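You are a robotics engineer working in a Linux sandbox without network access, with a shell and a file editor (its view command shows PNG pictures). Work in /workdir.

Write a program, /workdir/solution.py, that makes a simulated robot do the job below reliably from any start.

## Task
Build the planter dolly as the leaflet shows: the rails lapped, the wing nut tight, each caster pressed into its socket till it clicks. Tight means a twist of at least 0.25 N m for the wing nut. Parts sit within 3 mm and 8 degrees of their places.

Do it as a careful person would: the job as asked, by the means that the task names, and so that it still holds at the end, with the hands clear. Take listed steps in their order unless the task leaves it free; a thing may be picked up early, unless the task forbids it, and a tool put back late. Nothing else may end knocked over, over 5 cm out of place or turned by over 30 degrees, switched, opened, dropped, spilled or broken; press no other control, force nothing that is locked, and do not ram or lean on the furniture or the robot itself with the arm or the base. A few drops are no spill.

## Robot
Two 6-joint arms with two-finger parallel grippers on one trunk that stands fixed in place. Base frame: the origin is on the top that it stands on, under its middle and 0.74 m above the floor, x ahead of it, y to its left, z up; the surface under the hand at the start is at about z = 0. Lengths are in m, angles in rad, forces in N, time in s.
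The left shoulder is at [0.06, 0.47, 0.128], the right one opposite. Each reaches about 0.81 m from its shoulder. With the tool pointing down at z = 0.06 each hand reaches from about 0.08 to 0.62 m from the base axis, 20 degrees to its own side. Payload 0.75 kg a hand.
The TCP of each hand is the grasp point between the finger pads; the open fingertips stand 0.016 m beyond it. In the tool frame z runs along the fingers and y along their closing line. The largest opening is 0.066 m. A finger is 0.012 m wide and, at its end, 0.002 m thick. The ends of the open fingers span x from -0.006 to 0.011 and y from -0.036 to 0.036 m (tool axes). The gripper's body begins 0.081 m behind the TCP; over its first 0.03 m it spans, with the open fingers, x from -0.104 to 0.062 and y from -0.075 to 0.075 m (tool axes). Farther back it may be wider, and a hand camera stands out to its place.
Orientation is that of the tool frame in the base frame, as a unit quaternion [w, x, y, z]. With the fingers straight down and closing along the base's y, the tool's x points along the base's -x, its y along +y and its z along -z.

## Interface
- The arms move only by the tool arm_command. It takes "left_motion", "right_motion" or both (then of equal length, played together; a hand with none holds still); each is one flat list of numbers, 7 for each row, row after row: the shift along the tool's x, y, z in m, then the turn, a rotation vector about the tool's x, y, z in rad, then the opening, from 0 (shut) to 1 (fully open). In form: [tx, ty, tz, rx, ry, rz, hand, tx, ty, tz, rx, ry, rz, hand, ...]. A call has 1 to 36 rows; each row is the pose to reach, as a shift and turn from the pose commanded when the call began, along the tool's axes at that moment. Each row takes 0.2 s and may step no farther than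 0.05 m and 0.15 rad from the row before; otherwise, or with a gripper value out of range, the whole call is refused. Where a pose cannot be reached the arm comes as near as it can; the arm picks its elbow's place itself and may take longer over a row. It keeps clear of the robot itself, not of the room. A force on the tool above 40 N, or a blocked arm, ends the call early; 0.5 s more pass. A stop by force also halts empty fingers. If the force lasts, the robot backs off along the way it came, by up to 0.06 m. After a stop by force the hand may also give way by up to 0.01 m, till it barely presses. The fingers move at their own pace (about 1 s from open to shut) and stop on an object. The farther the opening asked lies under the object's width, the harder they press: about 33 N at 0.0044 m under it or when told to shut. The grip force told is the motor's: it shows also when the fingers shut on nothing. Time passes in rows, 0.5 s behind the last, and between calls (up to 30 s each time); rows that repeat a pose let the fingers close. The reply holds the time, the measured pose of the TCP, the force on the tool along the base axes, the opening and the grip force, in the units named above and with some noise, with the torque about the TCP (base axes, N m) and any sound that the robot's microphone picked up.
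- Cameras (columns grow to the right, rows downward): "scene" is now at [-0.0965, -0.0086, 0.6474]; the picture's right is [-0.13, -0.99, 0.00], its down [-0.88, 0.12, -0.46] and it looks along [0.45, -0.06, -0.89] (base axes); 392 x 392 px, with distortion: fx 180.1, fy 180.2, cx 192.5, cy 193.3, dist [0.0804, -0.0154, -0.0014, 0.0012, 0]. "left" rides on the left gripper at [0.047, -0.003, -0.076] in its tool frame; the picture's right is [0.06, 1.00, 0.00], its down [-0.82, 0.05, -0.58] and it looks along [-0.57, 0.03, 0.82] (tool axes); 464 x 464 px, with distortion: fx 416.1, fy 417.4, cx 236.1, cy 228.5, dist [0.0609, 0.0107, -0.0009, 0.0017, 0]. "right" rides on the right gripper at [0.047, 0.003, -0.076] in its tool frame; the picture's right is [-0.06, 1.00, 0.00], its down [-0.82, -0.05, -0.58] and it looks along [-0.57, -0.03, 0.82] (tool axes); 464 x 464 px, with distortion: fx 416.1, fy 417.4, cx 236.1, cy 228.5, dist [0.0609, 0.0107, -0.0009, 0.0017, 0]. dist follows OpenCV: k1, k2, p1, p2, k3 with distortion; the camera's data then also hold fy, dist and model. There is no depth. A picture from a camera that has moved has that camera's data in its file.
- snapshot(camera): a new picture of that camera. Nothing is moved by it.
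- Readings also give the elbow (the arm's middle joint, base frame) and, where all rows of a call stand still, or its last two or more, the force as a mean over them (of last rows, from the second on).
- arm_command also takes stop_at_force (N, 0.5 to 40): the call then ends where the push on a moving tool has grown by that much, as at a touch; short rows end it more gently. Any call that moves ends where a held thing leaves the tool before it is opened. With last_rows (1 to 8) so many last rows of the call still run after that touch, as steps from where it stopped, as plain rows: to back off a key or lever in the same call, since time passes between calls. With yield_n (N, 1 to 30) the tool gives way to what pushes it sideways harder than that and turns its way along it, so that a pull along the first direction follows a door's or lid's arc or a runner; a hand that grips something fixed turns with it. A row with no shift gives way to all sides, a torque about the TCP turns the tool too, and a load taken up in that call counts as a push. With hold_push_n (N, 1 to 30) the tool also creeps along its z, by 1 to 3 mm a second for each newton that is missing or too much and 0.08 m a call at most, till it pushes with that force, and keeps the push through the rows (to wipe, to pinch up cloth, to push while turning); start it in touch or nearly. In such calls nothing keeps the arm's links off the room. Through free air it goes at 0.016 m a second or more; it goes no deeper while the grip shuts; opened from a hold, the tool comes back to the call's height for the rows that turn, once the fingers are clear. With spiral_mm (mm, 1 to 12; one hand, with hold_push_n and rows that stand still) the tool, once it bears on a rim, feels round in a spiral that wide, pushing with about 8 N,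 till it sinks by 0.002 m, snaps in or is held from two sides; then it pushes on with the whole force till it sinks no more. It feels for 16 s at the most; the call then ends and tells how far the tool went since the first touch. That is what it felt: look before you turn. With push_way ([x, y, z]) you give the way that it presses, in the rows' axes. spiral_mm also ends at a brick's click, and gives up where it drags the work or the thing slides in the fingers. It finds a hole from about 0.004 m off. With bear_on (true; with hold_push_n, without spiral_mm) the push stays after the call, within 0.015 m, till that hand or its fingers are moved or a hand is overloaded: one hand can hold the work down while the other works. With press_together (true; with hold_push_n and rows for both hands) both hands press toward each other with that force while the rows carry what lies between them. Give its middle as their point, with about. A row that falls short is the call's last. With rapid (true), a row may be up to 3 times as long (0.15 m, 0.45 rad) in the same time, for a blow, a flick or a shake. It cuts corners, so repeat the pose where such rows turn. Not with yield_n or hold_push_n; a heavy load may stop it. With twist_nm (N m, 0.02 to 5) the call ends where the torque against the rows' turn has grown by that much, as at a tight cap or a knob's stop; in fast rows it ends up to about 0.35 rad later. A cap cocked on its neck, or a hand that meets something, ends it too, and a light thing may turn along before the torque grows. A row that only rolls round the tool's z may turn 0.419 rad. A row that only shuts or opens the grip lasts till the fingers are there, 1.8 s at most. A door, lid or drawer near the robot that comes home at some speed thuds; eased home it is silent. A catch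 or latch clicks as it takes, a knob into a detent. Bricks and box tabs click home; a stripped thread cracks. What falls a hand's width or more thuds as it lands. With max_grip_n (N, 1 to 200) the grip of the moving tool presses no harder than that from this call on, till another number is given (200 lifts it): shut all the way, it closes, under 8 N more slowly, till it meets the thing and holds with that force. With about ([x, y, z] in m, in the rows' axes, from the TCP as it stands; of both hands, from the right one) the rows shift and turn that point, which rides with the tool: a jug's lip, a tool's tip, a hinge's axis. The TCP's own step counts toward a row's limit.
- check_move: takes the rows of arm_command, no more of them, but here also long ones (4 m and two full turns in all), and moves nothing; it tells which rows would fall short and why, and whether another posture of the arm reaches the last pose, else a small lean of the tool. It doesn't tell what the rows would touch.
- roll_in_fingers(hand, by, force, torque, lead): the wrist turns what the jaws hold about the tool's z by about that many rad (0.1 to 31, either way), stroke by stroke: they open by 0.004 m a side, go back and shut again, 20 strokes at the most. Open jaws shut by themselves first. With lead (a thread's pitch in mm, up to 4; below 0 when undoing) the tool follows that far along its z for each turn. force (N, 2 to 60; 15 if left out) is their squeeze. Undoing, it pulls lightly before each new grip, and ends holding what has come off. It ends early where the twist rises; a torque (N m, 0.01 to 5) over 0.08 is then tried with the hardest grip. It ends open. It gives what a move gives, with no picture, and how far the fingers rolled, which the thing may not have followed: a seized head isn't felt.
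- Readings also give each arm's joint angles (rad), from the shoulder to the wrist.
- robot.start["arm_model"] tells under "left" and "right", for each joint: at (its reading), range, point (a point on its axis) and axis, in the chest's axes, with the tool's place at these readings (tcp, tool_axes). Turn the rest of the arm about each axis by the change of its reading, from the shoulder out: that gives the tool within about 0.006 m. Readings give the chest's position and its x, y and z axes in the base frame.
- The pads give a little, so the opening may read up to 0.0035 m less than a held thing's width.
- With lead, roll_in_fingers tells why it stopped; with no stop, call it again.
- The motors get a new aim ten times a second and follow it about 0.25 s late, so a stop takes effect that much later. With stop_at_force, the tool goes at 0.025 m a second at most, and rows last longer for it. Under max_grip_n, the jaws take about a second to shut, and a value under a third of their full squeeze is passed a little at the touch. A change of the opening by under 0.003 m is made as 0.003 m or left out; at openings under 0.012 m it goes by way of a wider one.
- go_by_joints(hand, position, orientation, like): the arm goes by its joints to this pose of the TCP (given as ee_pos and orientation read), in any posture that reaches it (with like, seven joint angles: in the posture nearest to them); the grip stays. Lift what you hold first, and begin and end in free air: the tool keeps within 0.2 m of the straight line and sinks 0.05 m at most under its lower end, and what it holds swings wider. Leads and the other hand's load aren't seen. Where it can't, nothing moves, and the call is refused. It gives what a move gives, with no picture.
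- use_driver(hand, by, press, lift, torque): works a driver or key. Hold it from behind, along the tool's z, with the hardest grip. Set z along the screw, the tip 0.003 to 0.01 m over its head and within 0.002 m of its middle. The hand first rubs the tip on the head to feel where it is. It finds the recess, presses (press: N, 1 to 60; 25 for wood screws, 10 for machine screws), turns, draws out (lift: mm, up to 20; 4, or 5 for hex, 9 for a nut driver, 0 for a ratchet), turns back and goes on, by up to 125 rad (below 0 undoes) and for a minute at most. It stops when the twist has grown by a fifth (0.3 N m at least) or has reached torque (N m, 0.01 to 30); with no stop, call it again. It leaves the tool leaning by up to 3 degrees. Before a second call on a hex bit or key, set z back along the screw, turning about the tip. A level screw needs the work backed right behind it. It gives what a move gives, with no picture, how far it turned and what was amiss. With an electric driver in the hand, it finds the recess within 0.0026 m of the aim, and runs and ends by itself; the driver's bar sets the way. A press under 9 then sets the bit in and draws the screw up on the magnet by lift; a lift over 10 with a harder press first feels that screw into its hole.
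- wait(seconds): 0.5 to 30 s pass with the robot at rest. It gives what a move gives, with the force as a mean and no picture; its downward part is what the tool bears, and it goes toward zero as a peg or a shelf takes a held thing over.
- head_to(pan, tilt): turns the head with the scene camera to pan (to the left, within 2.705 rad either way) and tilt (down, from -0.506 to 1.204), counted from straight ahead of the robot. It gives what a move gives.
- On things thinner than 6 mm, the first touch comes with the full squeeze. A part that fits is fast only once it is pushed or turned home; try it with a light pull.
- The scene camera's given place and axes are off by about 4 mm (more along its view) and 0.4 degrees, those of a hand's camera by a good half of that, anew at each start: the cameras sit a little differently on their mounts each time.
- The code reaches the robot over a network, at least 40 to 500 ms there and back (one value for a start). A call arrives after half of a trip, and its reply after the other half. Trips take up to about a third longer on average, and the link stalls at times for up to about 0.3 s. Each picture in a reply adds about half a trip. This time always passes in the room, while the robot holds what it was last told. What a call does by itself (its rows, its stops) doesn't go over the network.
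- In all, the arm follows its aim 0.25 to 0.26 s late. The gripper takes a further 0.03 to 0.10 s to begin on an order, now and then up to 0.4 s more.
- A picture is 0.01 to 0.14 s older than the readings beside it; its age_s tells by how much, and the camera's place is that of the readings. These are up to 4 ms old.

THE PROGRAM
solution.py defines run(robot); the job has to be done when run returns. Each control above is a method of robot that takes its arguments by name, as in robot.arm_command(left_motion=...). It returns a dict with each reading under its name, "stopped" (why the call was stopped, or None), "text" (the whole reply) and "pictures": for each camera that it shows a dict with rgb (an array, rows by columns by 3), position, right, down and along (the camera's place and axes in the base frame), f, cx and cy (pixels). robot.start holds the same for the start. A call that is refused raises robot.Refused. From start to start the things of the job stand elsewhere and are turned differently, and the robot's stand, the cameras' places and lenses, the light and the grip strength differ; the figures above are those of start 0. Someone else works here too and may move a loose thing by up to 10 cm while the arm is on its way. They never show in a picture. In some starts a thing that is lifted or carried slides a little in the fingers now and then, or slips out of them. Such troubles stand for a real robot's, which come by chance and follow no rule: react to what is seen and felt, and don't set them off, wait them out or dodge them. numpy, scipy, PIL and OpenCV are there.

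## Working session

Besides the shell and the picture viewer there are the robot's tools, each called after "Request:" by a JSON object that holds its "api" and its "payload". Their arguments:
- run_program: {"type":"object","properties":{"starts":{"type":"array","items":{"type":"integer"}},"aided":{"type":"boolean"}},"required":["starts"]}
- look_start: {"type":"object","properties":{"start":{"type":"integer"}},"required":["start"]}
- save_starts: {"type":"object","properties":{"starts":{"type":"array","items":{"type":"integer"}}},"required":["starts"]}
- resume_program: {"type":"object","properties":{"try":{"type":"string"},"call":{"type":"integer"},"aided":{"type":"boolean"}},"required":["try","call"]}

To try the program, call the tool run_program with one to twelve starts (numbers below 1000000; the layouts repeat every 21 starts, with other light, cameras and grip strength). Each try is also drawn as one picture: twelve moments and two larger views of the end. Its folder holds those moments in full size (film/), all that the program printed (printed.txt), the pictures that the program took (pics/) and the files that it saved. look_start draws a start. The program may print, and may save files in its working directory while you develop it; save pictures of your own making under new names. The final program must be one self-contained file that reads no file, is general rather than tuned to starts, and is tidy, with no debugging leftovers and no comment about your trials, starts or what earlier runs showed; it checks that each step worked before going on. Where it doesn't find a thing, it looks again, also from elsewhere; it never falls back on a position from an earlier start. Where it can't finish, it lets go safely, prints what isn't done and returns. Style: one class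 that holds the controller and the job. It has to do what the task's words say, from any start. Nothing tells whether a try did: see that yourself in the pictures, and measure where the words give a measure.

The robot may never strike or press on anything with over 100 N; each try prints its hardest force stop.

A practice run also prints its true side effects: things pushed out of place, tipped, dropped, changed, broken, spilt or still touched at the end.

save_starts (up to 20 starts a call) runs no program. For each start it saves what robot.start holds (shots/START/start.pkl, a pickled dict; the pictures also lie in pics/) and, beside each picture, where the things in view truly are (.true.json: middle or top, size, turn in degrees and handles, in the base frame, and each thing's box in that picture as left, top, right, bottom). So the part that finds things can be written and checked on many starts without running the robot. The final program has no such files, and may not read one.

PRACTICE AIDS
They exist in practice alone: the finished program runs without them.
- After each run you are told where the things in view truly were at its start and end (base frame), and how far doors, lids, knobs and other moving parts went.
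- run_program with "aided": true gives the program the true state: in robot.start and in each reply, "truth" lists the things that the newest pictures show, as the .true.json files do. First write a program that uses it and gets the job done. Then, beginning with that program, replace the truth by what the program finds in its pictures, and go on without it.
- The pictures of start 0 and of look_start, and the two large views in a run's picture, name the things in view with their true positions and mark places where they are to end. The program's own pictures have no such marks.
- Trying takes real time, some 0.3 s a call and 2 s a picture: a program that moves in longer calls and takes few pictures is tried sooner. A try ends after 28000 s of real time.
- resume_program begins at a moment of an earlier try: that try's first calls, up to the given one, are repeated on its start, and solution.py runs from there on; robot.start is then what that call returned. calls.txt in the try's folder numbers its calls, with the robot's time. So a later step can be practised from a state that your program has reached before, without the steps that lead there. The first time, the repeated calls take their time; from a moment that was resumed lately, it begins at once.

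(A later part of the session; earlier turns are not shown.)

```bash
cd /workdir; cat src/30_vision.py src/32_specks.py src/34_search.py
```

```text
# ---------------------------------------------------------------- pictures

def undistorted(picture):
    """A picture as a pinhole camera would see it, with its colour gradients."""
    height, width = picture['rgb'].shape[:2]
    f, cx, cy = picture['f'], picture['cx'], picture['cy']
    lens = np.array([[f, 0, cx], [0, picture.get('fy', f), cy], [0, 0, 1]])
    pinhole = np.array([[f, 0, cx], [0, f, cy], [0, 0, 1]])
    xs, ys = cv2.initUndistortRectifyMap(lens, np.array(picture.get('dist', [0] * 5), float), None, pinhole,
                                         (width, height), cv2.CV_32FC1)
    rgb = cv2.remap(picture['rgb'], xs, ys, cv2.INTER_CUBIC, borderMode=cv2.BORDER_REPLICATE)
    red, green, blue = cv2.split(cv2.GaussianBlur(np.sqrt(rgb.astype(np.float32) + 8) * 16, (0, 0), 0.7))
    colour = np.dstack([(red + green + blue) * 0.233, (red - blue) * 1.3, (green - (red + blue) / 2) * 1.3])
    left, _, right = np.linalg.svd(np.array([picture['right'], picture['down'], picture['along']]).T)
    return Record(rgb=rgb, f=f, centre=np.array([cx, cy]), pinhole=pinhole,
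                  pose=frame(left @ right, picture['position']),
                  free=(xs > 1) & (ys > 1) & (xs < width - 2) & (ys < height - 2),
                  gx=cv2.Sobel(colour, cv2.CV_32F, 1, 0, scale=1 / 8),
                  gy=cv2.Sobel(colour, cv2.CV_32F, 0, 1, scale=1 / 8))


def project(view, points):
    """Pixels of points given in the camera's frame."""
    return points[..., :2] / np.maximum(points[..., 2:], 0.01) * view.f + view.centre


def rays(view, pixels):
    return np.c_[(pixels - view.centre) / view.f, np.ones(len(pixels))]


def onto_table(camera, directions, height=0.0):
    directions = directions @ camera[:3, :3].T
    return camera[:3, 3] + directions * (height - camera[2, 3]) / np.minimum(directions[:, 2:], -1e-3)


def in_picture(view, points):
    """Which of these points, given in the camera's frame, fall on the picture's free part."""
    columns, rows = np.rint(project(view, points)).astype(int).T
    height, width = view.free.shape
    inside = (points[:, 2] > 0.02) & (columns >= 0) & (rows >= 0) & (columns < width) & (rows < height)
    inside[inside] = view.free[rows[inside], columns[inside]]
    return inside


def silhouette(view, solids, pose):
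    """The pixels that these solids cover; pose is in the camera's frame."""
    mask = np.zeros(view.free.shape, np.uint8)
    for part in solids:
        corners = apply(pose, part.corners)
        if corners[:, 2].max() > 0.01:
            outline = cv2.convexHull(project(view, corners).clip(-2e4, 2e4).astype(np.float32))
            cv2.fillConvexPoly(mask, np.rint(outline).astype(np.int32), 1)
    return mask


def disc(radius):
    return cv2.getStructuringElement(cv2.MORPH_ELLIPSE, (2 * radius + 1, 2 * radius + 1))


# ---------------------------------------------------------------- fitting shapes to edges

def hidden(solids, eye, points):
    """Which points the solids hide from the eye."""
    covered = np.zeros(len(points), bool)
    sight = points - eye
    length = np.einsum('ij,ij->i', sight, sight)
    for part in solids:
        nearest = eye + sight * np.clip(sight @ (part.middle - eye) / length, 0, 1)[:, None]
        close = np.flatnonzero(~covered & (np.linalg.norm(nearest - part.middle, axis=1) < part.radius))
        if len(close):
            room = -0.12 * MM - (part.planes[:, :3] @ eye + part.planes[:, 3])
            rate = sight[close] @ part.planes[:, :3].T
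            rate[np.abs(rate) < 1e-12] = 1e-12
            crossing = room / rate
            enters, leaves = np.where(rate < 0, crossing, 0).max(1), np.where(rate > 0, crossing, 1).min(1)
            covered[close] = enters.clip(0) < leaves.clip(None, 1)
    return covered


def edge_samples(model, pose, view, others=(), spacing=5.0):
    """Points along the edges that this view shows of a shape: place, pixel, normal in the picture, weight."""
    seen = inverse(view.pose) @ pose
    eye = inverse(seen)[:3, 3]
    left, right = (np.einsum('ij,ij->i', n, eye - model.start) > 0 for n in (model.left, model.right))
    weight = np.where(left != right, 1.0, left * model.crease)
    start, end, weight = model.start[weight > 0], model.end[weight > 0], weight[weight > 0]
    steps = np.linalg.norm(project(view, apply(seen, start)) - project(view, apply(seen, end)), axis=1) / spacing
    count = np.ceil(steps).clip(1, 150).astype(int)
    edge = np.repeat(np.arange(len(count)), count)
    share = (np.arange(len(edge)) - (np.cumsum(count) - count)[edge] + 0.5) / count[edge]
    points = start[edge] + (end - start)[edge] * share[:, None]
    keep = in_picture(view, apply(seen, points))
    keep[keep] = ~hidden(model.solids, eye, points[keep])
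    for other in others:
        into = inverse(other.pose) @ pose
        keep[keep] = ~hidden(other.kind.shape.solids, apply(into, eye), apply(into, points[keep]))
    places = apply(seen, points[keep])
    along = (end - start)[edge[keep]] @ seen[:3, :3].T
    tangent = unit(along[:, :2] * places[:, 2:] - places[:, :2] * along[:, 2:])
    return Record(places=places, pixels=project(view, places), normals=np.c_[-tangent[:, 1], tangent[:, 0]],
                  weights=(weight * np.minimum(steps / count, 1))[edge[keep]])


def nearest_edges(view, samples, reach):
    """For each sample: how many pixels along its normal the likeliest edge lies, and how clear it is."""
    steps = np.arange(-reach - 1, reach + 2)
    grid = (samples.pixels[:, None] + samples.normals[:, None] * steps[:, None]).astype(np.float32)
    gx, gy = (cv2.remap(g, grid, None, cv2.INTER_LINEAR) for g in (view.gx, view.gy))
    across = ((gx * samples.normals[:, 0, None, None] + gy * samples.normals[:, 1, None, None]) ** 2).sum(2)
    strength = np.sqrt(across) * (across / ((gx * gx + gy * gy).sum(2) + 1e-3)) ** 2
    middle = strength[:, 1:-1]
    peaks = (middle >= strength[:, :-2]) & (middle > strength[:, 2:]) & (middle > 1.2)
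    merit = peaks * middle / (middle + 5) * np.exp(-0.5 * (steps[1:-1] / (0.7 * reach)) ** 2)
    best, each = merit.argmax(1), np.arange(len(merit))
    before, top, after = (strength[each, best + k] for k in range(3))
    between = np.clip(0.5 * (before - after) / np.minimum(before - 2 * top + after, -1e-6), -0.5, 0.5)
    return steps[best + 1] + between, np.where(merit[each, best] > 0, top / (top + 5), 0)


def fit(model, pose, views, axes, spread, others=(), reaches=(10, 7, 5, 4, 3, 2, 2)):
    """Moves a shape onto the edges in these views. spread: how far it may shift and turn about the given axes.

    Returns its pose, the share of its outline that lies on edges (score), that share for the direction in
    the axes' x-y plane that is least well borne out (weakest), and the outline's length (seen).
    """
    local, prior, twist = inverse(axes) @ pose, np.diag(1 / np.square(spread)), np.zeros(6)
    for reach in reaches:
        rows = []
        for view in views:
            samples = edge_samples(model, pose, view, others)
            if len(samples.weights):
                into = inverse(axes) @ view.pose
                pull = np.c_[samples.normals * view.f, -(samples.normals * (samples.pixels - view.centre)).sum(1)]
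                pull = pull / samples.places[:, 2:] @ into[:3, :3].T
                lever = apply(into, samples.places) - twist[:3]
                rows.append(np.c_[pull, np.cross(lever, pull), samples.weights,
                                  np.transpose(nearest_edges(view, samples, reach))])
        if sum(map(len, rows)) < 8:
            return Record(pose=pose, score=0.0, weakest=0.0, seen=0.0)
        rows = np.concatenate(rows)
        slope, (weight, offset, clarity), step = rows[:, :6], rows[:, 6:].T, np.zeros(6)
        for _ in range(4):
            trust = weight * clarity / (1 + ((offset - slope @ step) / (0.25 * reach)) ** 2) ** 2 / (0.4 * reach) ** 2
            step = np.linalg.solve(slope.T @ (slope * trust[:, None]) + prior,
                                   slope.T @ (trust * offset) - prior @ twist)
        twist += step
        pose = axes @ from_twist(twist) @ local
    on_edge = weight * clarity * np.exp(-0.5 * (offset - slope @ step) ** 2)
    ways = np.square(unit(slope[:, :2]) @ np.array([rz(a * DEG)[0, :2] for a in range(0, 180, 5)]).T) ** 2
    return Record(pose=pose, score=on_edge.sum() / weight.sum(), seen=weight.sum(),
                  weakest=(on_edge @ ways / (weight @ ways + 1)).min())


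# ---------------------------------------------------------------- calibrating on the table's specks

# An arm's correction: its six joint offsets, the twist of its camera about the TCP, the twist of its base.
CORRECTION_SPREAD = np.array([15, 10, 10, 45, 30, 55, 0.2, 0.2, 0.3, 4, 4, 4, 5, 5, 2, 6, 6, 0.1]) / 1000


def true_mount(views):
    """Where the camera that took these views sits on its gripper, going by the open fingertips in them."""
    given = views[0].mount
    fingers = Record(f=views[0].f, centre=views[0].centre, pose=given, free=np.ones_like(views[0].free),
                     gx=np.median([view.gx for view in views], 0), gy=np.median([view.gy for view in views], 0))
    found = fit(fingertip_outline(), np.eye(4), [fingers], np.eye(4), (0.01,) * 3 + (1e-4,) * 3, (),
                (30, 24, 16, 10, 7, 5, 3, 2, 2))
    return inverse(found.pose) @ given if found.score > 0.3 else given


def table_to_picture(view, origin, cell, height=0.0):
    """The homography from a grid on a level plane (rows along x, columns along y) into the picture."""
    grid = np.array([[0, cell, origin[0]], [cell, 0, origin[1]], [0, 0, height], [0, 0, 1]])
    return view.pinhole @ inverse(view.pose)[:3] @ grid


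def find_specks(view, size=520, half=18):
    """The clearest light specks on the table: the ray to each, and the pattern round it seen from above."""
    bare = cv2.medianBlur(np.uint8(view.colours[TABLE]), 11) & view.free & (view.warmth < 0.5)
    origin = onto_table(view.pose, np.array([[0.0, 0.0, 1.0]]))[0, :2] - size * MM / 2
    homography = table_to_picture(view, origin, MM)
    flat, bare = (cv2.warpPerspective(np.float32(layer), homography, (size, size),
                                      flags=cv2.INTER_LINEAR | cv2.WARP_INVERSE_MAP)
                  for layer in (view.warmth, cv2.erode(bare.astype(np.uint8), disc(4))))
    fine, coarse = (cv2.GaussianBlur(flat * bare, (0, 0), s) / (cv2.GaussianBlur(bare, (0, 0), s) + 1e-3)
                    for s in (1.3, 7))
    pattern = (fine - coarse) * bare
    peaks = (pattern >= cv2.dilate(pattern, disc(4))) & (cv2.erode(bare, disc(4)) > 0.99)
    rows, columns = np.nonzero(peaks[half:-half, half:-half])
    best = np.argsort(-pattern[rows + half, columns + half])[:120]
    offsets = np.arange(-half, half + 1, 2)
    window = np.exp(-0.5 * (offsets[:, None] ** 2 + offsets ** 2) / (0.6 * half) ** 2)
    pattern = np.tanh(pattern / 0.04)
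    patches = [(pattern[r:r + 2 * half + 1:2, c:c + 2 * half + 1:2] * window).ravel()
               for r, c in zip(rows[best], columns[best])]
    pixels = np.c_[columns[best] + half, rows[best] + half, np.ones(len(best))] @ homography.T
    return Record(rays=rays(view, pixels[:, :2] / pixels[:, 2:]),
                  patterns=unit(np.reshape(patches, (len(best), window.size))))


def base_error(hand, correction):
    return frame(place=SHOULDER[hand]) @ from_twist(correction[12:]) @ frame(place=-SHOULDER[hand])


def camera_pose(view, correction):
    """Where a hand camera truly was."""
    tool = base_error(view.hand, correction) @ forward(view.hand, view.q + correction[:6])
    return tool @ from_twist(correction[6:12]) @ view.mount


def matching_specks(views, reach, likeness):
    """The specks that two views share: (first view, second view, rays in the first, rays in the second)."""
    places = [onto_table(view.pose, view.specks.rays)[:, :2] for view in views]
    matches = []
    for (i, first), (j, second) in itertools.combinations(enumerate(views), 2):
        near = np.linalg.norm(places[i][:, None] - places[j], axis=2) < reach
        alike = first.specks.patterns @ second.specks.patterns.T * near
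        if alike.size:
            a, b = np.nonzero((alike > likeness) & (alike >= alike.max(0)) & (alike >= alike.max(1)[:, None]))
            if len(a) >= 4:
                matches.append((i, j, first.specks.rays[a], second.specks.rays[b]))
    return matches


def adjusted(views, matches, corrections, scales):
    """The corrections of both arms that bring matching specks together, and what is left between them."""
    def misses(values):
        cameras = [camera_pose(view, values.reshape(2, -1)[HANDS.index(view.hand)]) for view in views]
        return np.concatenate([(onto_table(cameras[i], a) - onto_table(cameras[j], b))[:, :2]
                               / (cameras[i][2, 3] + cameras[j][2, 3]) * 0.7 for i, j, a, b in matches])

    values = np.concatenate([corrections[hand] for hand in HANDS])
    prior = np.diag(1 / np.tile(CORRECTION_SPREAD, 2) ** 2)
    for scale in scales:
        miss = misses(values)
        slope = np.array([(misses(values + step) - miss).ravel() for step in np.eye(len(values)) * 1e-5]).T / 1e-5
        trust = np.repeat(1 / (1 + (miss ** 2).sum(1) / scale ** 2) ** 2, 2) / scale ** 2
        values -= np.linalg.solve(slope.T @ (slope * trust[:, None]) + prior,
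                                  slope.T @ (trust * miss.ravel()) + prior @ values)
    return dict(zip(HANDS, values.reshape(2, -1))), np.linalg.norm(misses(values), axis=1)


# ---------------------------------------------------------------- finding things

WORK_AREA = np.array([[-0.04, -0.76], [0.76, 0.76]])
CLOSE_SPREAD = (0.004, 0.004, 0.0002, 0.001, 0.001, 0.04)
FLAT_SPREAD, FREE_SPREAD = (0.01, 0.01, 0.0006, 0.003, 0.003, 0.2), (0.008, 0.008, 0.008, 0.25, 0.25, 0.2)


def classify(view, tints):
    """Adds to the view which pixels may show the table, grey parts, wood or an orange socket.

    Colours count from the blue table top's. tints collects how that looks to this camera, for views with little of it.
    """
    red, green, blue = cv2.split(np.log(cv2.GaussianBlur(view.rgb.astype(np.float32), (0, 0), 0.8) + 8))
    warmth, redness = red - blue, red - green
    table = view.free & (np.abs(warmth - np.percentile(warmth[view.free], 20)) < 0.1)
    tints.append((np.median(warmth[table]), np.median(redness[table])))
    usual = np.median(tints[:30], axis=0)
    tint = tints[-1] if abs(tints[-1][0] - usual[0]) < 0.1 else np.float32(usual)
    warmth, redness = warmth - tint[0], redness - tint[1]
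    brightest = view.rgb.max(2)
    glare = brightest > 245
    orange = (warmth > np.where(glare, 0.75, 0.85)) & (redness > np.where(glare, 0.33, 0.47))
    wood = (warmth > np.where(glare, 0.18, 0.4)) & ((warmth < 1.1) | (redness < np.where(glare, 0.45, 0.62)))
    view.colours = {TABLE: warmth < 0.13, GREY: (warmth >= 0.13) & (warmth < 0.42), WOOD: wood, ORANGE: orange}
    view.warmth, view.hue = warmth, redness - 0.45 * warmth


def outline_in(view, item):
    return silhouette(view, item.kind.shape.solids, inverse(view.pose) @ item.pose)


def unexplained(view, things):
    """The weight of each pixel as a sign of something new: none where a known thing accounts for it."""
    weight = view.free.astype(np.float32)
    for item in things:
        covers = cv2.dilate(outline_in(view, item), disc(2)) > 0
        if item.kind.colour is None or item.kind is LEAFLET:
            weight[covers] = 0
        else:
            weight[covers & view.colours[item.kind.colour]] = -0.3
    return np.where(view.free, weight, 0)


def overhead(views, weights, colour, height, area, cell):
    """Seen from above at this height: +1 where the views agree on the colour, -1 where none shows it."""
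    size = np.ceil((area[1] - area[0]) / cell).astype(int)
    total = np.zeros((*size, 2), np.float32)
    for view, weight in zip(views, weights):
        layers = np.dstack([np.where(view.colours[colour], weight, -np.abs(weight)), np.abs(weight)])
        total += cv2.warpPerspective(layers, table_to_picture(view, area[0], cell, height), size[::-1],
                                     flags=cv2.INTER_LINEAR | cv2.WARP_INVERSE_MAP)
    return total[..., 0] / np.maximum(total[..., 1], 0.8)


def table_area(views):
    """The part of the work area that the table top covers."""
    bare = overhead(views, [np.float32(view.free) for view in views], TABLE, 0, WORK_AREA, 4 * MM) > 0.5
    columns = np.flatnonzero(bare.mean(0) > 0.15)[[0, -1]]
    return np.c_[WORK_AREA[:, 0], WORK_AREA[0, 1] + columns * 4 * MM]


def footprint(model, pose, cell, half):
    """A shape seen from above, in a square of cells round the origin."""
    mask = np.zeros((2 * half + 1, 2 * half + 1), np.uint8)
    for part in model.solids:
        corners = (apply(pose, part.corners)[:, 1::-1] / cell + half) * 16
        cv2.fillConvexPoly(mask, cv2.convexHull(np.rint(corners).astype(np.int32)), 1, shift=4)
    return mask


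def proposals(of_kind, views, weights, area, floor, count):
    """The poses, resting at the height floor, at which a kind's footprint best matches its colour."""
    model = of_kind.shape
    cell = max(1.5 * MM, model.radius / 38)
    half = math.ceil(model.radius / cell) + 4
    found = []
    for way in of_kind.rests:
        middle = apply(way.pose, model.middle)
        level = 0 if of_kind is LEAFLET else middle[2] * (1 if of_kind.colour == GREY else 1.5)
        signs = overhead(views, weights, of_kind.colour, floor + level, area, cell)
        if signs.max() < 0.3:
            continue
        yaws = np.linspace(0, way.period, max(1, round(way.period * model.radius / cell / 3)), endpoint=False)
        poses = [frame(rz(yaw)) @ shifted(way.pose, -middle * [1, 1, 0]) for yaw in yaws]
        best, choice = np.full(signs.shape, -1, np.float32), np.zeros(signs.shape, int)
        for k, pose in enumerate(poses):
            inner = footprint(model, pose, cell, half)
            border = cv2.dilate(inner, disc(4)) - cv2.dilate(inner, disc(1))
            stamp = inner / inner.sum() - 0.35 * border / border.sum()
            match = cv2.filter2D(signs, -1, stamp, borderType=cv2.BORDER_CONSTANT)
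            choice[match > best] = k
            best = np.maximum(best, match)
        for row, column in zip(*np.nonzero((best >= cv2.dilate(best, disc(3))) & (best > 0.3))):
            place = np.r_[area[0] + cell * np.array([row, column]), floor]
            found.append((best[row, column], shifted(poses[choice[row, column]], place)))
    return sorted(found, key=lambda pair: -pair[0])[:count]


def facing(views, item):
    """The views that show a good part of this thing, best first."""
    points = apply(item.pose, item.kind.shape.skin[::7])
    shares = [in_picture(view, apply(inverse(view.pose), points)).mean() for view in views]
    merit = [share / np.linalg.norm(view.pose[:3, 3] - middle_of(item)) for share, view in zip(shares, views)]
    return [views[k] for k in np.argsort(merit)[::-1] if shares[k] > 0.35 * max(shares) and shares[k] > 0.05]


def neighbours(item, things, reach=0.06):
    return [other for other in things if other is not item and np.linalg.norm(middle_of(other) - middle_of(item))
            < other.kind.shape.radius + item.kind.shape.radius + reach]


def colour_match(item, views, weights):
    """The share of a thing's outline that has its colour in these views, and how well its hue suits it."""
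    right = wrong = hue = 0
    for view, weight in zip(views, weights):
        inside = cv2.erode(outline_in(view, item), disc(1)) > 0
        hits = inside & view.colours[item.kind.colour] & (weight > 0)
        right, hue = right + hits.sum(), hue + view.hue[hits].sum()
        wrong += np.abs(weight[inside & ~hits]).sum()
    return right / (right + wrong + 20), item.kind.hue * hue / (right + 1)


def examined(item, views, things, weights):
    """Fits a proposed thing to the views and returns how well it is borne out by edges and colour."""
    chosen = facing(views, item)[:4]
    others = neighbours(item, things)
    flat = fit(item.kind.shape, item.pose, chosen, frame(place=middle_of(item)), FLAT_SPREAD, others)
    item.pose, score = flat.pose, flat.score
    if len(chosen) > 1 and item.kind is not LEAFLET:
        free = fit(item.kind.shape, item.pose, chosen, frame(place=middle_of(item)), FREE_SPREAD, others)
        if free.score > score + 0.08 and apply(free.pose, item.kind.shape.corners)[:, 2].min() > -2 * MM:
            item.pose, score = free.pose, free.score - 0.04
    share, hue = colour_match(item, chosen, [w for view in chosen for v, w in zip(views, weights) if v is view])
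    return score * min(1.0, share / 0.7) ** 2 + hue


def discover(of_kind, wanted, views, things, area, last_seen=()):
    """Looks in the views for up to so many things of one kind beside the known ones, also where they last were."""
    weights = [unexplained(view, things) for view in views]
    floors = [(area, 0.0)]
    if of_kind.name in GRASPS:
        for item in things:
            corners = apply(item.pose, item.kind.shape.corners)
            span = np.array([corners.min(0)[:2] - of_kind.shape.radius, corners.max(0)[:2] + of_kind.shape.radius])
            if item.kind.colour == WOOD and (span[0] < area[1]).all() and (span[1] > area[0]).all():
                floors.append((span, item.pose[2, 3] + (36 if item.kind is CASTER_BLOCK else 26) * MM))
    places = sorted((pair for span, floor in floors for pair in proposals(of_kind, views, weights, span, floor, 12)),
                    key=lambda pair: -pair[0])
    tried = [thing(of_kind, pose) for _, pose in places[:3 * wanted + 3]]
    tried += [thing(of_kind, item.pose) for item in last_seen if item.kind is of_kind and item.pose[2, 3] < 0.04]
    merits = [examined(item, views, things, weights) for item in tried]
    found = []
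    for k in np.argsort(merits)[::-1]:
        gaps = [np.linalg.norm(middle_of(tried[k]) - middle_of(other)) for other in found]
        if merits[k] > 0.25 and len(found) < wanted and min(gaps, default=1) > 0.75 * of_kind.shape.radius:
            found.append(tried[k])
    return found
```

```bash
cd /workdir; cat src/40_helpers.py src/42_grasps.py src/50_motion.py
```

```text
# ---------------------------------------------------------------- the gripper's room

GRIPPER_BODY = gripper_body()
BODY_POINTS = skin(GRIPPER_BODY, 20 * MM)
SHUT_FINGER_POINTS = skin([finger_solid(1, 0)], 6 * MM)
BALL = solid(40 * unit(np.array([d for d in itertools.product((-1, 0, 1), repeat=3) if any(d)], float)) * 1.4)


def gripper_points(width):
    finger = SHUT_FINGER_POINTS + [0, width / 2, 0]
    return np.r_[finger, finger * [1, -1, 1], BODY_POINTS]


def row_count(hand, start, end, stride):
    """How many rows a move between two sets of joint angles takes."""
    poses = [forward(hand, q) for q in np.linspace(start, end, 7)]
    distance, angle = np.max([apart(a, b) for a, b in itertools.pairwise(poses)], axis=0) * 6
    return max(1, math.ceil(max(distance / stride, angle / 0.135)))


# ---------------------------------------------------------------- grasps

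FINGERTIP = 16 * MM
ACROSS_X, ACROSS_Y, ACROSS_Z = rz(-90 * DEG), np.eye(3), rx(90 * DEG)


def pinches(point, across, width, angles, reaches, pad=4, cost=0.0):
    """Tool poses in a part's frame that pinch it at a point (mm), closing along the y axis of the turn across.

    angles: how far the tool leans, about that axis, from pointing down that turn's z; reaches: how far the
    fingertips go past the point; pad: where the point lies along the tool's x.
    """
    grasps = []
    for angle, flip, reach in itertools.product(angles, (0, math.pi), reaches):
        turn = across @ ry(angle * DEG) @ TOOL_DOWN @ rz(flip)
        spot = np.array([pad * MM, 0, FINGERTIP - reach * MM])
        grasps.append(Record(pose=frame(turn, np.array(point) * MM - turn @ spot), spot=spot, width=width * MM,
                             cost=cost + 0.1 * (max(reaches) - reach)))
    return grasps


def rail_grasps(places):
    """Across the rail; a grasp costs more the farther off the middle it is, or if the camera faces away from it."""
    grasps = []
    for x, side in itertools.product(places, (1, -1)):
        for grasp in pinches((side * x, 0, 13), ACROSS_Y, 45, range(-30, 31, 10), (9,), cost=x / 50):
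            grasp.cost += 3.0 * (side * grasp.pose[0, 0] < 0)
            grasps.append(grasp)
    return grasps


def both_ways(*angles):
    return [sign * angle for angle in angles for sign in (1, -1)]


TIPPED = [0, *both_ways(20, 35, 40, 45, 50, 55, 60, 75, 90, 105, 120, 135, 160)]
STEEP = both_ways(70, 90, 110)
AXLE = 12.5, 0, 35.5
GRASPS = {
    BOLT_RAIL.name: rail_grasps((34, 50, 70)),
    CROSS_RAIL.name: rail_grasps((42, 55, 75)),
    SOCKET.name: pinches((0, 0, 26), ACROSS_X, 24, range(-180, 180, 10), (4.5,))
    + pinches((0, 0, 9), ACROSS_X, 14.8, both_ways(90, 120, 135, 150), (4.5,), cost=2),
    NUT.name: pinches((0, 0, 16.3), ACROSS_X, 41, TIPPED, (5, 3.5))
    + pinches((0, 0, 16.3), ACROSS_X, 41, both_ways(120), (2,), cost=3)
    + pinches((0, 0, 6.3), ACROSS_Z, 12.6, (0, 180), (3,), pad=4.75, cost=2),
    CASTER.name: pinches(AXLE, ACROSS_X, 46, TIPPED, (5.5,))
    + pinches(AXLE, ry(30 * DEG) @ ACROSS_X, 46, STEEP, (5.5,), cost=1)
    + pinches(AXLE, ry(60 * DEG) @ ACROSS_X, 46, STEEP, (5.5,), cost=1.5)
    + [grasp for tread in (-55, -20, 15, 50, 85) for grasp in
       pinches(ry(tread * DEG) @ UP * 18 + AXLE, ACROSS_Y, 19.2, (tread - 15, tread, tread + 15), (4.5,), cost=1)]
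    + [grasp for roll in (0, -22, 22) for place in (-9, -17)
       for grasp in pinches((0, 0, place), rz(roll * DEG) @ ACROSS_X, 6.6, STEEP, (4.5,), pad=4.75, cost=3 - place / 9)],
}
NUT_TURNING = pinches((0, 0, 10.5), ACROSS_Y, 17.4, (0,), (4,), pad=0.5)


def pokes(point, width):
    """Tool poses that set the fingertips, this far apart, down on a point of a part."""
    return [grasp for k in range(6) for grasp in pinches(point, rz(k * 30 * DEG), width, (0,), (0,))]


PRESSES = {CROSS_RAIL.name: [g for x in (-18, 18) for g in pinches((x, 0, 26), ACROSS_X, 0, (0,), (0,))],
           SOCKET.name: pokes((0, 0, 31), 14), CASTER.name: pokes((12.5, 0, 58.5), 0)}


def entry(tip, travel, safe):
    """How a part goes in (mm): its leading point's z, that point's way from mouth to seat, and how far it
    must be in before the hand may let go."""
    return Record(tip=np.array([0, 0, tip * MM]), travel=travel * MM, safe=safe * MM)


ENTRIES = {CROSS_RAIL.name: entry(13, 27, 5), NUT.name: entry(0, 14, 3), SOCKET.name: entry(0, 19, 5),
           CASTER.name: entry(-25.4, 25.4, 8)}


def spun(pose, count=24):
    """A pose turned in even steps about its own z."""
    return [pose @ frame(rz(k * 2 * math.pi / count)) for k in range(count)]


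def same_looking(item):
    """The poses in which a part would look as it does now."""
    return spun(item.pose) if item.kind is SOCKET else [item.pose]


def strain(q):
    """How awkward a posture is: it grows near the joints' limits."""
    return 2 * np.exp(-np.minimum(q - JOINT_LOW, JOINT_HIGH - q) / 0.15).sum()


JAW_GAP, BACK_OFF, HOVER, GRIP_TOLERANCE = 7 * MM, 55 * MM, 45 * MM, 5 * MM
SITE_MARGIN, LAYOVER_COST, SETBACKS = 12 * MM, 3.0, 6
LAPPED = frame(rz(90 * DEG))
RAILS, STEPS = (BOLT_RAIL, CROSS_RAIL), (CROSS_RAIL, NUT, SOCKET, CASTER)
NUT_PITCH, NUT_SWING, NUT_TWIST, STROKE_END = 1.25 * MM, 56 * MM, 0.4, 2.6


class DollyBuilder:
    """The robot's controller, its picture of the table, and the job."""

    def __init__(self, robot):
        self.robot = robot
        self.arms = {hand: Record(play=np.zeros(6), opening=1.0, correction=np.zeros(18), base=np.eye(4),
                                  tints=[], held=None, grasp=None, grip=None) for hand in HANDS}
        self.clicked = False
        self.read(robot.start)
        for hand, arm in self.arms.items():
            arm.given_mount = arm.mount = inverse(forward(hand, arm.q)) @ undistorted(robot.start['pictures'][hand]).pose
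        self.robot_parts = [thing(MAST, np.eye(4))]
        self.robot_parts += [thing(ARM_BASE, frame(place=SHOULDER[hand] * [1, 1, 0])) for hand in HANDS]
        self.things = [thing(UNSEEN, np.eye(4))]
        self.area = self.site = None
        self.mishaps = Counter()

    # ------------------------------------------------------------ moving

    def read(self, reply):
        self.reply = reply
        self.clicked |= any(sound in str(reply.get('heard')) for sound in ('snap', 'click'))
        for hand, arm in self.arms.items():
            q = np.delete(reply[f'{hand}_joint angles'], 2) * READING_SIGN[hand]
            arm.q = nearby_joints(hand, q, frame(forward(hand, q)[:3, :3], reply[f'{hand}_ee_pos']))
            arm.width = reply[f'{hand}_width']
        return reply

    def tool(self, hand, q=None):
        """The tool's true pose, now or at these joint readings."""
        arm = self.arms[hand]
        return arm.base @ forward(hand, (arm.q if q is None else q) + arm.correction[:6])

    def joints(self, hand, pose, spare=0.0):
        """The joint readings at which the tool truly has this pose; None if that is out of range."""
        arm = self.arms[hand]
        q = backward(hand, inverse(arm.base) @ pose)
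        if q is None:
            return None
        q -= arm.correction[:6]
        return q if (q > JOINT_LOW + spare).all() and (q < JOINT_HIGH - spare).all() else None

    def send(self, hand, poses, **options):
        """Plays rows that are given as poses in the frame of the commanded tool."""
        arm = self.arms[hand]
        rows = [float(value) for pose in poses for value in (*to_twist(pose), arm.opening)]
        self.read(self.robot.arm_command(**{f'{hand}_motion': rows}, **options))
        if arm.held and abs(arm.width - arm.grasp.width) > GRIP_TOLERANCE:
            lost, arm.held = arm.held, None
            raise RuntimeError(f'the {lost.kind.name} slipped out of the fingers')

    def follow(self, hand, path, stride=0.035, slack=1.0, **options):
        """Moves through joint waypoints, leading each joint by its sag and its friction. False if it was stopped."""
        arm = self.arms[hand]
        q, command = arm.q, arm.q + sag(hand, arm.q) + arm.play
        origin, steps, play = command, [], arm.play
        for goal in path:
            ahead = np.where(np.abs(goal - q) > 0.001, JOINT_PLAY * np.sign(goal - q), play if steps else 0)
            ahead = play + (ahead - play) * slack
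            start, end = q + sag(hand, q) + ahead, goal + sag(hand, goal) + ahead
            if np.abs(start - command).max() > 0.004:
                steps.append((start, q))
            count = row_count(hand, start, end, stride)
            steps += [(start + (end - start) * k / count, q + (goal - q) * k / count) for k in range(1, count + 1)]
            q, command, play = goal, end, ahead
        for first in range(0, len(steps), 36):
            chunk, into = steps[first:first + 36], inverse(forward(hand, origin))
            before = steps[max(first + len(chunk) - 3, 0)][1] if len(steps) > 3 else arm.q
            self.send(hand, [into @ forward(hand, row) for row, _ in chunk], **options)
            origin = chunk[-1][0]
            if self.reply['stopped']:
                arm.play = np.zeros(6)
                return False
        moved = np.abs(arm.q - before) > 0.0015
        arm.play = np.where(moved & ((arm.q - before) * (q - before) > 0), JOINT_PLAY * np.sign(q - before),
                            np.clip(origin - arm.q - sag(hand, arm.q), -JOINT_PLAY, JOINT_PLAY))
        return True

    def line(self, hand, start, end, step=0.012):
        """Joint waypoints along a straight line between two tool poses; None if it leaves the arm's range."""
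        twist = to_twist(inverse(start) @ end)
        count = math.ceil(max(np.linalg.norm(twist[:3]) / step, np.linalg.norm(twist[3:]) / 0.1, 1))
        path = [self.joints(hand, start @ from_twist(twist * k / count), -0.04) for k in range(1, count + 1)]
        return None if any(q is None for q in path) else path

    def glide(self, hand, pose, **options):
        path = self.line(hand, self.tool(hand), pose)
        if path is None:
            raise RuntimeError(f'the {hand} arm cannot move straight there')
        return self.follow(hand, path, **options)

    def nudge(self, hand, point, target, **options):
        """Brings a point of the tool frame a short way to the target with the wrist held still; returns its miss."""
        q = self.arms[hand].q.copy()
        _, points, axes = arm_chain(hand, q)
        for _ in range(2):
            place = apply(self.tool(hand, q), point)
            q[:3] += np.linalg.solve(np.cross(axes[:3], place - points[:3]).T, target - place)
        self.follow(hand, [q], **options)
        return apply(self.tool(hand), point) - target

    def settle(self, hand, point, target, tolerance, tries=4):
        """Takes out the miss between a point of the tool frame and the target; returns what is left of it."""
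        miss = apply(self.tool(hand), point) - target
        for _ in range(tries):
            if np.linalg.norm(miss * [1, 1, 0.6]) < tolerance:
                break
            miss = self.nudge(hand, point, target, slack=0.85)
            self.note('settle', miss * 1000)
        return np.linalg.norm(miss)

    def bear(self, hand, force, turn=0.0):
        """Presses straight down with the blocked tool, and then turns it about its axis."""
        arm = self.arms[hand]
        rest = arm.q + sag(hand, arm.q)
        start, end = rest + arm.play, rest + bearing(hand, arm.q, force)
        end[5] = start[5]
        steps = [*np.linspace(start, end, math.ceil(np.abs(end - start).max() / 0.01) + 1)[1:]]
        steps += [*np.linspace(end, end + np.eye(6)[5] * turn, math.ceil(turn / 0.3) + 2)[1:]]
        self.send(hand, [inverse(forward(hand, start)) @ forward(hand, row) for row in steps])
        arm.play = np.zeros(6) if self.reply['stopped'] else steps[-1] - arm.q - sag(hand, arm.q)

    def relax(self, hand):
        """Takes the commands back to where the joints are, so that the tool presses on nothing."""
        self.follow(hand, [self.arms[hand].q])

    def ease(self, hand, height):
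        """Raises the command of a blocked tool so that it bears on nothing any more."""
        self.send(hand, [frame(place=self.tool(hand)[2, :3] * height)])

    def set_jaws(self, hand, width):
        self.arms[hand].opening = opening_for(width)
        self.send(hand, [np.eye(4)])

    def terrain(self, without=()):
        return height_map([item for item in self.things + self.robot_parts
                           if not any(item is other for other in [*without, *(a.held for a in self.arms.values())])])

    def moving_points(self, hand):
        """Points on the gripper and on what it holds, in the tool frame."""
        arm = self.arms[hand]
        points = gripper_points(arm.width)
        return np.r_[points, apply(arm.grip, arm.held.kind.shape.skin)] if arm.held else points

    def raised(self, hand, q, level, points):
        """Waypoints that lift the tool till its lowest point is at this level, drawing it in where the reach ends."""
        pose = self.tool(hand, q)
        rise = level - apply(pose, points)[:, 2].min()
        if rise < 3 * MM:
            return [q]
        inward = unit((SHOULDER[hand] - pose[:3, 3]) * [1, 1, 0])
        for pull in (0, 0.1, 0.25, 0.5, -0.25):
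            path = self.line(hand, pose, shifted(pose, rise * (UP + pull * inward)), 0.03)
            if path:
                return [q, *path]
        return None

    def route(self, hand, start, goal, heights):
        """The lowest way between these joint angles that stays well over the heights; empty if there is none."""
        points = self.moving_points(hand)
        for level in (0.05, 0.08, 0.12, 0.16, 0.22):
            up, down = (self.raised(hand, q, level, points) for q in (start, goal))
            if up and down:
                count = 2 * row_count(hand, up[-1], down[-1], 0.03)
                across = np.linspace(up[-1], down[-1], count + 1)
                if all(headroom(heights, apply(self.tool(hand, q), points)) > 14 * MM for q in across):
                    return up[1:] + down[::-1]
        return []

    def routes(self, hand, goal):
        """Ways to these joint angles: straight or by a detour, with ever less room beside them."""
        start, heights = self.arms[hand].q, self.terrain()
        detours = [shifted(self.tool(hand, q), (ahead, 0, 0.06)) for ahead in (0.07, -0.07) for q in (start, goal)]
        detours += [frame(TOOL_DOWN, (0.28, y * SIDE[hand], 0.22)) for y in (0.25, 0.05)]
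        for margin in (14, 8, 2):
            wide = widened(heights, margin * MM)
            yield self.route(hand, start, goal, wide)
            for via in (self.joints(hand, pose) for pose in detours):
                there = via is not None and self.route(hand, start, via, wide)
                onward = there and self.route(hand, via, goal, wide)
                yield onward and there + onward

    def travel(self, hand, goal):
        """Brings the arm to these joint angles through free air, with the other arm out of the way."""
        for other in HANDS:
            if other != hand and self.tool(other)[1, 3] * SIDE[other] < 0.5:
                self.park(other)
        self.go(hand, goal)

    def go(self, hand, goal):
        path = next(filter(None, self.routes(hand, goal)), None)
        if path is None:
            raise RuntimeError(f'there is no free way for the {hand} arm')
        if not self.follow(hand, path):
            raise RuntimeError(f'the {hand} arm was stopped on its way')

    def park(self, hand):
        self.go(hand, self.joints(hand, frame(rz(0.6 * SIDE[hand]) @ TOOL_DOWN, (0.28, 0.62 * SIDE[hand], 0.24))))
```

```bash
cd /workdir; cat src/60_look.py src/70_plan.py
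```

```text
    # ------------------------------------------------------------ looking

    def look(self, hand):
        """A picture from this hand's camera, with the fingers and both arms masked out."""
        arm = self.arms[hand]
        view = undistorted(self.robot.snapshot(camera=hand)['pictures'][hand])
        view.hand, view.mount = hand, arm.mount
        view.q = nearby_joints(hand, arm.q, view.pose @ inverse(arm.given_mount))
        view.pose = camera_pose(view, arm.correction)
        view.tool = self.tool(hand, view.q)
        into = inverse(view.pose)
        fingers = silhouette(view, [finger_solid(side, arm.width) for side in (-1, 1)], into @ view.tool)
        covered = cv2.dilate(fingers, disc(4 if arm.correction.any() else 12))
        for other, state in self.arms.items():
            shoulder, _, elbow, wrist = arm_chain(other, state.q)[1][:4]
            links = [*np.linspace(shoulder, elbow, 8), *np.linspace(elbow, wrist, 8)[:3 if other == hand else 8]]
            for point in links:
                if apply(into, point)[2] > 0.08:
                    covered |= silhouette(view, [BALL], into @ frame(place=point))
            if other != hand and apply(into, self.tool(other)[:3, 3])[2] > 0.05:
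                parts = GRIPPER_BODY + [finger_solid(side, state.width) for side in (-1, 1)]
                covered |= silhouette(view, parts, into @ self.tool(other))
        view.free &= covered == 0
        classify(view, arm.tints)
        return view

    def viewpoints(self, hand, target, distances, leans):
        """Joint angles from which the hand's camera looks at the target, at these slants and from all round."""
        arm = self.arms[hand]
        sight = arm.mount[:3, :3] @ unit(np.array([0, -0.08, 1]))
        found = []
        for distance, lean, yaw in itertools.product(distances, leans, np.arange(24) * 15 * DEG):
            turn = rz(yaw) @ ry(math.atan2(-sight[0], sight[2]) - lean) @ TOOL_DOWN
            q = self.joints(hand, frame(turn, target - turn @ (sight * distance + arm.mount[:3, 3])), 0.08)
            if q is not None:
                found.append(q)
        return found

    def free_poses(self, hand, candidates, margin=20 * MM):
        """Those of these joint angles at which the gripper has plenty of room."""
        wide, points = widened(self.terrain(), margin), self.moving_points(hand)
        return (q for q in candidates if headroom(wide, apply(self.tool(hand, q), points)) > margin)

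    def scan(self, slant=0):
        """Pictures of the whole table, with the wrists turned a different way for each."""
        views = []
        for hand in HANDS:
            self.arms[hand].opening = 1.0
            spots = [(0.5, 0.52), (0.4, 0.66), (0.3, 0.54), (0.19, 0.62), (0.14, 0.3), (0.3, 0.32), (0.48, 0.33),
                     (0.48, 0.09), (0.3, 0.1), (0.15, 0.1), (0.32, -0.06)]
            for k, (x, y) in enumerate(spots):
                wish = np.array([0.4, -0.4, 0])[(k + slant) % 3], np.array([0, 1.5, 2.6, -1.5])[(k + slant) % 4]
                options = self.viewpoints(hand, np.array([x, y * SIDE[hand], 0]), (0.4, 0.35), (0, 12 * DEG, 24 * DEG))
                options.sort(key=lambda q: 2 * abs(q[3] - wish[0]) + abs(q[5] - wish[1] * SIDE[hand]))
                q = next(self.free_poses(hand, options), None)
                if q is not None:
                    self.travel(hand, q)
                    views.append(self.look(hand))
        return views

    def calibrate(self, views):
        """Finds each arm's joint offsets and camera mount, and puts the views where they truly were."""
        for hand, arm in self.arms.items():
            own = [view for view in views if view.hand == hand]
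            arm.mount = true_mount(own) if own else arm.mount
            for view in own:
                view.mount = arm.mount
        corrections = {hand: arm.correction for hand, arm in self.arms.items()}
        for reach, likeness, scales in ((0.09, 0.6, (30, 20, 12, 8, 5, 3, 2)), (0.006, 0.6, (2, 1.5, 1.5))):
            for view in views:
                view.specks = find_specks(view)
            matches = matching_specks(views, reach, likeness)
            if not matches:
                return False
            corrections, misses = adjusted(views, matches, corrections, np.array(scales) * MM)
            for view in views:
                view.pose = camera_pose(view, corrections[view.hand])
        for hand, arm in self.arms.items():
            arm.correction, arm.base = corrections[hand], base_error(hand, corrections[hand])
        return (misses < 2 * MM).sum() > 300

    def survey(self):
        """Finds every thing on the table; the first time, it also calibrates the arms."""
        views = []
        for slant in range(3):
            views += self.scan(slant)
            if self.site is None:
                if not self.calibrate(views):
                    continue
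                self.area = table_area(views)
            found = self.find_dolly(views)
            if not found and any(item.done for item in self.things):
                continue
            for of_kind in KINDS:
                missing = of_kind.count - sum(item.kind is of_kind for item in found)
                if missing:
                    found += discover(of_kind, missing, views, found + self.robot_parts, self.area, self.things)
            lacking = [k for k in KINDS if sum(item.kind is k for item in found) < k.count]
            if not lacking or (slant > 0 and all(k in (NUT, SOCKET, CASTER) for k in lacking)):
                self.things = found
                return
        raise RuntimeError('the rails, the blocks and the leaflet could not all be found')

    def find_dolly(self, views):
        """The lapped rails and the parts that are on them, wherever these views show them."""
        parts = [item for item in self.things if item.built]
        frames = discover(FRAME, 1, views, self.robot_parts, self.area) if len(parts) > 1 else []
        if not frames:
            return []
        before = self.first(BOLT_RAIL).pose
        now = min(spun(frames[0].pose, 4), key=lambda pose: apart(pose, before)[1])
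        self.slide(parts, before, now)
        return self.inspected(parts, views)

    def inspected(self, parts, views):
        """Refines the rails' poses by these views, and returns those of the dolly's parts that are in place."""
        in_place = []
        for item in parts:
            others = [other for other in parts if other is not item]
            if item.kind in RAILS:
                item.pose = fit(item.kind.shape, item.pose, facing(views, item)[:4], frame(place=middle_of(item)),
                                CLOSE_SPREAD, others).pose
            elif not item.done:
                seen = thing(item.kind, item.pose)
                merit = examined(seen, views, others, [unexplained(view, others).clip(0) for view in views])
                if merit < 0.25 or np.linalg.norm(middle_of(seen) - middle_of(item)) > 10 * MM:
                    continue
            in_place.append(item)
        return in_place

    def views_of(self, target, distance, lean):
        """Two pictures of a place, from different sides."""
        hand = min(HANDS, key=lambda hand: np.linalg.norm(target - SHOULDER[hand]))
        options, views = self.viewpoints(hand, target, (distance,), (lean,)), []
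        for _ in range(2):
            options.sort(key=lambda q: strain(q) + 0.3 * np.abs(q - self.arms[hand].q).max())
            q = next(self.free_poses(hand, options), None)
            if q is not None:
                self.travel(hand, q)
                views.append(self.look(hand))
                options = [other for other in options if apart(forward(hand, other), forward(hand, q))[1] > 70 * DEG]
        return views

    def visible_share(self, hand, q, points, besides):
        """How many of these points the hand's camera would see at these joint angles."""
        arm, tool = self.arms[hand], self.tool(hand, q)
        camera = tool @ arm.mount
        places = apply(inverse(camera), points)
        seen = (np.abs(places[:, :2]) < 0.48 * places[:, 2:]).all(1)
        blockers = [([finger_solid(side, arm.width - 3 * MM) for side in (-1, 1)], tool)]
        blockers += [(item.kind.shape.solids, tool @ arm.grip if item is arm.held else item.pose)
                     for item in self.things if item is not besides]
        for solids, pose in blockers:
            seen &= ~hidden(solids, apply(inverse(pose), camera[:3, 3]), apply(inverse(pose), points))
        return seen.mean()

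    def located(self, item, view, spread, centre=None, offsets=(0,)):
        """A thing's pose as a close view shows it; None if it is not about where it is believed to be."""
        others = [other for other in neighbours(item, self.things, 0.15)
                  if not (item.kind is FRAME and other.kind in RAILS)]
        axes = frame(place=middle_of(item) if centre is None else centre)
        shifts = [np.array([offset.real, offset.imag, 0]) * MM for offset in offsets]
        found = max((fit(item.kind.shape, shifted(item.pose, shift), [view], shifted(axes, shift), spread, others,
                         (16, 12, 8, 6, 4, 3, 3)) for shift in shifts), key=lambda found: found.score + found.weakest)
        share = colour_match(thing(item.kind, found.pose), [view], [unexplained(view, others).clip(0)])[0]
        self.note('sighted', item, view, found, share)
        return found.pose if found.score > 0.26 and found.weakest > 0.15 and share > 0.45 else None

    def confirm(self, item, view, centre=None):
        """Checks that a thing is still in its place and refines its pose; the dolly moves as one."""
        spread = CLOSE_SPREAD[:5] + (1e-4,) if item.kind is SOCKET and item.built else CLOSE_SPREAD
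        pose = self.located(item, view, spread, centre, (0, 6, -6, 6j, -6j))
        if pose is None:
            raise RuntimeError(f'the {item.kind.name} is not where it was')
        pivot = frame(place=middle_of(item) if centre is None else centre)
        moving = [other for other in self.things if other.built] if item.built else [item]
        self.slide(moving, pivot, pose @ inverse(item.pose) @ pivot)

    @staticmethod
    def slide(things, before, now):
        """Moves things over the table as a frame on them has moved."""
        turn = rz(heading(now @ inverse(before)))
        motion = frame(turn, now[:3, 3] * [1, 1, 0]) @ frame(place=-before[:3, 3] * [1, 1, 0])
        for item in things:
            item.pose = motion @ item.pose

    def check_grip(self, hand, view):
        """Measures how the held part sits in the fingers."""
        arm = self.arms[hand]
        axes = view.tool @ frame(place=arm.grasp.spot)
        spread = (0.004, 0.001, 0.004, 0.02, 0.12, 0.02)
        found = fit(arm.held.kind.shape, view.tool @ arm.grip, [view], axes, spread, (), (20, 14, 10, 7, 5, 4, 3, 3))
        self.note('held', arm.held, view, found, to_twist(inverse(axes) @ found.pose @ inverse(view.tool @ arm.grip) @ axes))
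        if found.score > 0.25:
            arm.grip = inverse(view.tool) @ found.pose
        arm.held.pose = view.tool @ arm.grip

    def note(self, *a):
        pass

    # ------------------------------------------------------------ planning

    def rooms(self, without=(), added=()):
        """Height maps widened by ever smaller margins, each with what it costs to need no more than that."""
        heights = np.maximum(self.terrain(without), height_map(added))
        return [(widened(heights, margin * MM), cost) for margin, cost in ((12, 0), (7, 0.6), (3.5, 2.5))]

    def stance(self, hand, pose, grasp, rooms, backing):
        """Cost and joint angles for taking up this tool pose with open jaws, coming from backing; None if it cannot."""
        if pose[2, 2] > -0.55:
            return None
        q, before = (self.joints(hand, shifted(pose, share * backing), 0.02) for share in (0, 1))
        if q is None or before is None or np.abs(q - before).max() > 1:
            return None
        points = apply(pose, gripper_points(min(grasp.width + 2 * JAW_GAP, 66 * MM)))
        for heights, cost in rooms:
            if all(headroom(heights, points + share * backing) > 1.4 * MM for share in (0, 0.3, 0.6, 1)):
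                return cost + max(strain(q), strain(before)) + 4 * (1 + pose[2, 2]), q
        return None

    def stances(self, poses, grasps, rooms, picking, hands=HANDS):
        """The ways to hold a part in one of these poses, cheapest first."""
        found = []
        for grasp, pose in itertools.product(grasps, poses):
            tool = pose @ grasp.pose
            for hand in hands if tool[2, 2] < -0.55 and abs(tool[2, 1]) < 0.45 else ():
                way = self.stance(hand, tool, grasp, rooms, -tool[:3, 2] * BACK_OFF if picking else UP * HOVER)
                if way:
                    found.append(Record(hand=hand, grasp=grasp, pose=pose, q=way[1],
                                        cost=way[0] + grasp.cost / 2 + self.mishaps[hand, id(grasp)]))
        return sorted(found, key=lambda way: way.cost)

    @staticmethod
    def paired(picks, places):
        """The cheapest pick and place that use the same hand and grasp; None if there are none."""
        pairs = [(pick, place) for pick in picks for place in places
                 if pick.hand == place.hand and pick.grasp is place.grasp]
        return min(pairs, key=lambda p: p[0].cost + p[1].cost + 0.15 * np.abs(p[0].q - p[1].q).max(), default=None)

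    def free_spots(self, item, towards):
        """Places on the table where a part may be put down for a while, best first."""
        taken = self.terrain([item]) > 0
        if self.site is not None:
            taken |= height_map(self.rails()) > 0
        room = cv2.distanceTransform(np.uint8(~taken), cv2.DIST_L2, 5) * MAP_CELL
        spots = np.mgrid[0.1:0.52:0.03, self.area[0, 1] + 0.1:self.area[1, 1] - 0.1:0.03].reshape(2, -1).T
        spare = room[cell_of(spots)] - min(item.kind.shape.radius, 0.05)
        reach = np.min([np.linalg.norm(spots - SHOULDER[hand][:2], axis=1) for hand in HANDS], axis=0)
        cost = (np.linalg.norm(spots - middle_of(item)[:2], axis=1) + np.linalg.norm(spots - towards[:2], axis=1)
                + 12 * np.maximum(0.06 - spare, 0) + 3 * np.maximum(np.abs(reach - 0.4) - 0.1, 0))
        return [spots[k] for k in np.argsort(cost) if spare[k] > 0.02], widened(np.uint8(taken), 0.018)

    def layovers(self, item, towards):
        """Groups of resting poses for a part, one group for each free spot."""
        spots, taken = self.free_spots(item, towards)
        for spot in spots:
            poses = []
            for way in item.kind.rests[:3 if item.kind is CASTER else 2]:
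                middle = apply(way.pose, item.kind.shape.middle) * [1, 1, 0]
                poses += [turn @ shifted(way.pose, -middle) for turn in spun(frame(place=(*spot, 0)), 12)]
            yield [pose for pose in poses if not taken[cell_of(apply(pose, item.kind.shape.skin))].any()]

    def plan(self, item, goals, grasps=None, aside=False):
        """A pick and a place that bring a part to one of the goals, else to where it can better be taken from.

        Returns the pick, the place, and whether that place is a goal.
        """
        rooms, usual = self.rooms([item]), GRASPS[item.kind.name]
        picks = self.stances(same_looking(item), usual if grasps is None else usual + grasps, rooms, True)
        places = self.stances(goals, grasps or usual, rooms, False)
        direct = None if aside else self.paired(picks, places)
        if not picks or not (places or aside):
            raise RuntimeError(f'there is no room to {"place" if picks else "take"} the {item.kind.name}')
        best = (direct[0].cost + direct[1].cost, *direct, True) if direct else (math.inf,)
        first, second = ({(way.hand, id(way.grasp)): way for way in ways[::-1]} for ways in (picks, places))
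        fallback, finds = None, 0
        least = picks[0].cost + min((way.cost for way in places), default=0) + LAYOVER_COST
        for poses in itertools.islice(self.layovers(item, goals[0][:3, 3]), 60):
            if best[0] < least + 3 or finds > 5 or (fallback and not places):
                break
            for pose in poses:
                ways = (way for pick in first.values()
                        for way in self.stances([pose], [pick.grasp], rooms, False, [pick.hand]))
                there = self.paired(first.values(), list(ways))
                if there is None:
                    continue
                fallback = fallback or there
                again = spun(pose, 12 if abs(pose[2, 2]) > 0.9 else 4) if item.kind is SOCKET else [pose]
                onward = self.paired([way for place in second.values() for way in
                                      self.stances(again, [place.grasp], rooms, True, [place.hand])], second.values())
                if onward:
                    cost = sum(way.cost for way in there + onward) + LAYOVER_COST
                    best = min(best, (cost, *there, False), key=lambda option: option[0])
            finds += best[0] < math.inf
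        if best[0] < math.inf:
            return best[1:]
        if fallback is None:
            raise RuntimeError(f'the {item.kind.name} cannot be brought any nearer')
        return *fallback, False

    def sites(self):
        """Poses for the bolt rail at which the whole dolly has room and is in reach, best first."""
        rail = self.first(BOLT_RAIL)
        grid = np.mgrid[0.14:0.44:0.01, -0.36:0.37:0.01, 0:math.pi:5 * DEG].reshape(3, -1).T
        grid = np.r_[[[*rail.pose[:2, 3], heading(rail.pose)]], grid]
        along = np.linspace(-0.135, 0.135, 13)[:, None]
        way = np.c_[np.cos(grid[:, 2]), np.sin(grid[:, 2])][:, None]
        bolt, cross = (grid[:, None, :2] + along * axis for axis in (way, way[..., ::-1] * [-1, 1]))

        def gap(things, points):
            room = cv2.distanceTransform(np.uint8(height_map(things) == 0), cv2.DIST_L2, 5) * MAP_CELL
            return room[cell_of(points)].min(1) - 26 * MM

        both = np.concatenate([bolt, cross], axis=1)
        fixed = gap([item for item in self.things if item.kind.name not in GRASPS] + self.robot_parts, both)
        reach = np.min([np.linalg.norm(both[:, [0, 6, 12, 13, 25]] - SHOULDER[hand][:2], axis=2) for hand in HANDS], 0)
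        cost = 40 * np.maximum(0.035 - fixed, 0) + 25 * np.maximum(reach - 0.52, 0).sum(1) + 0.8
        cost += 2.0 * (gap([self.first(CROSS_RAIL)], bolt) < SITE_MARGIN)
        for item in self.things:
            if item.kind.name in GRASPS:
                spans = [np.maximum(np.linalg.norm(grid[:, :2] - SHOULDER[hand][:2], axis=1),
                                    np.linalg.norm((middle_of(item) - SHOULDER[hand])[:2]) - 0.05) for hand in HANDS]
                cost += np.interp(np.minimum(*spans), [0.56, 0.64], [0, 0.7])
            if item.kind in (SOCKET, NUT, CASTER):
                cost += np.interp(gap([item], both), [SITE_MARGIN, SITE_MARGIN + MM, 0.08], [0.7, 0.25, 0])
        cost[0] -= 0.8
        usable = (fixed > 0.012) & (reach.max(1) < 0.575) & (reach[:, 1] < 0.56) & (reach.min(1) > 0.2)
        usable &= (both[..., 1] > self.area[0, 1] + 0.04).all(1) & (both[..., 1] < self.area[1, 1] - 0.04).all(1)
        return [frame(rz(grid[k, 2]), (*grid[k, :2], 0)) for k in np.argsort(cost) if usable[k]][:400]

    def first(self, of_kind):
        return next((item for item in self.things if item.kind is of_kind), None)
```

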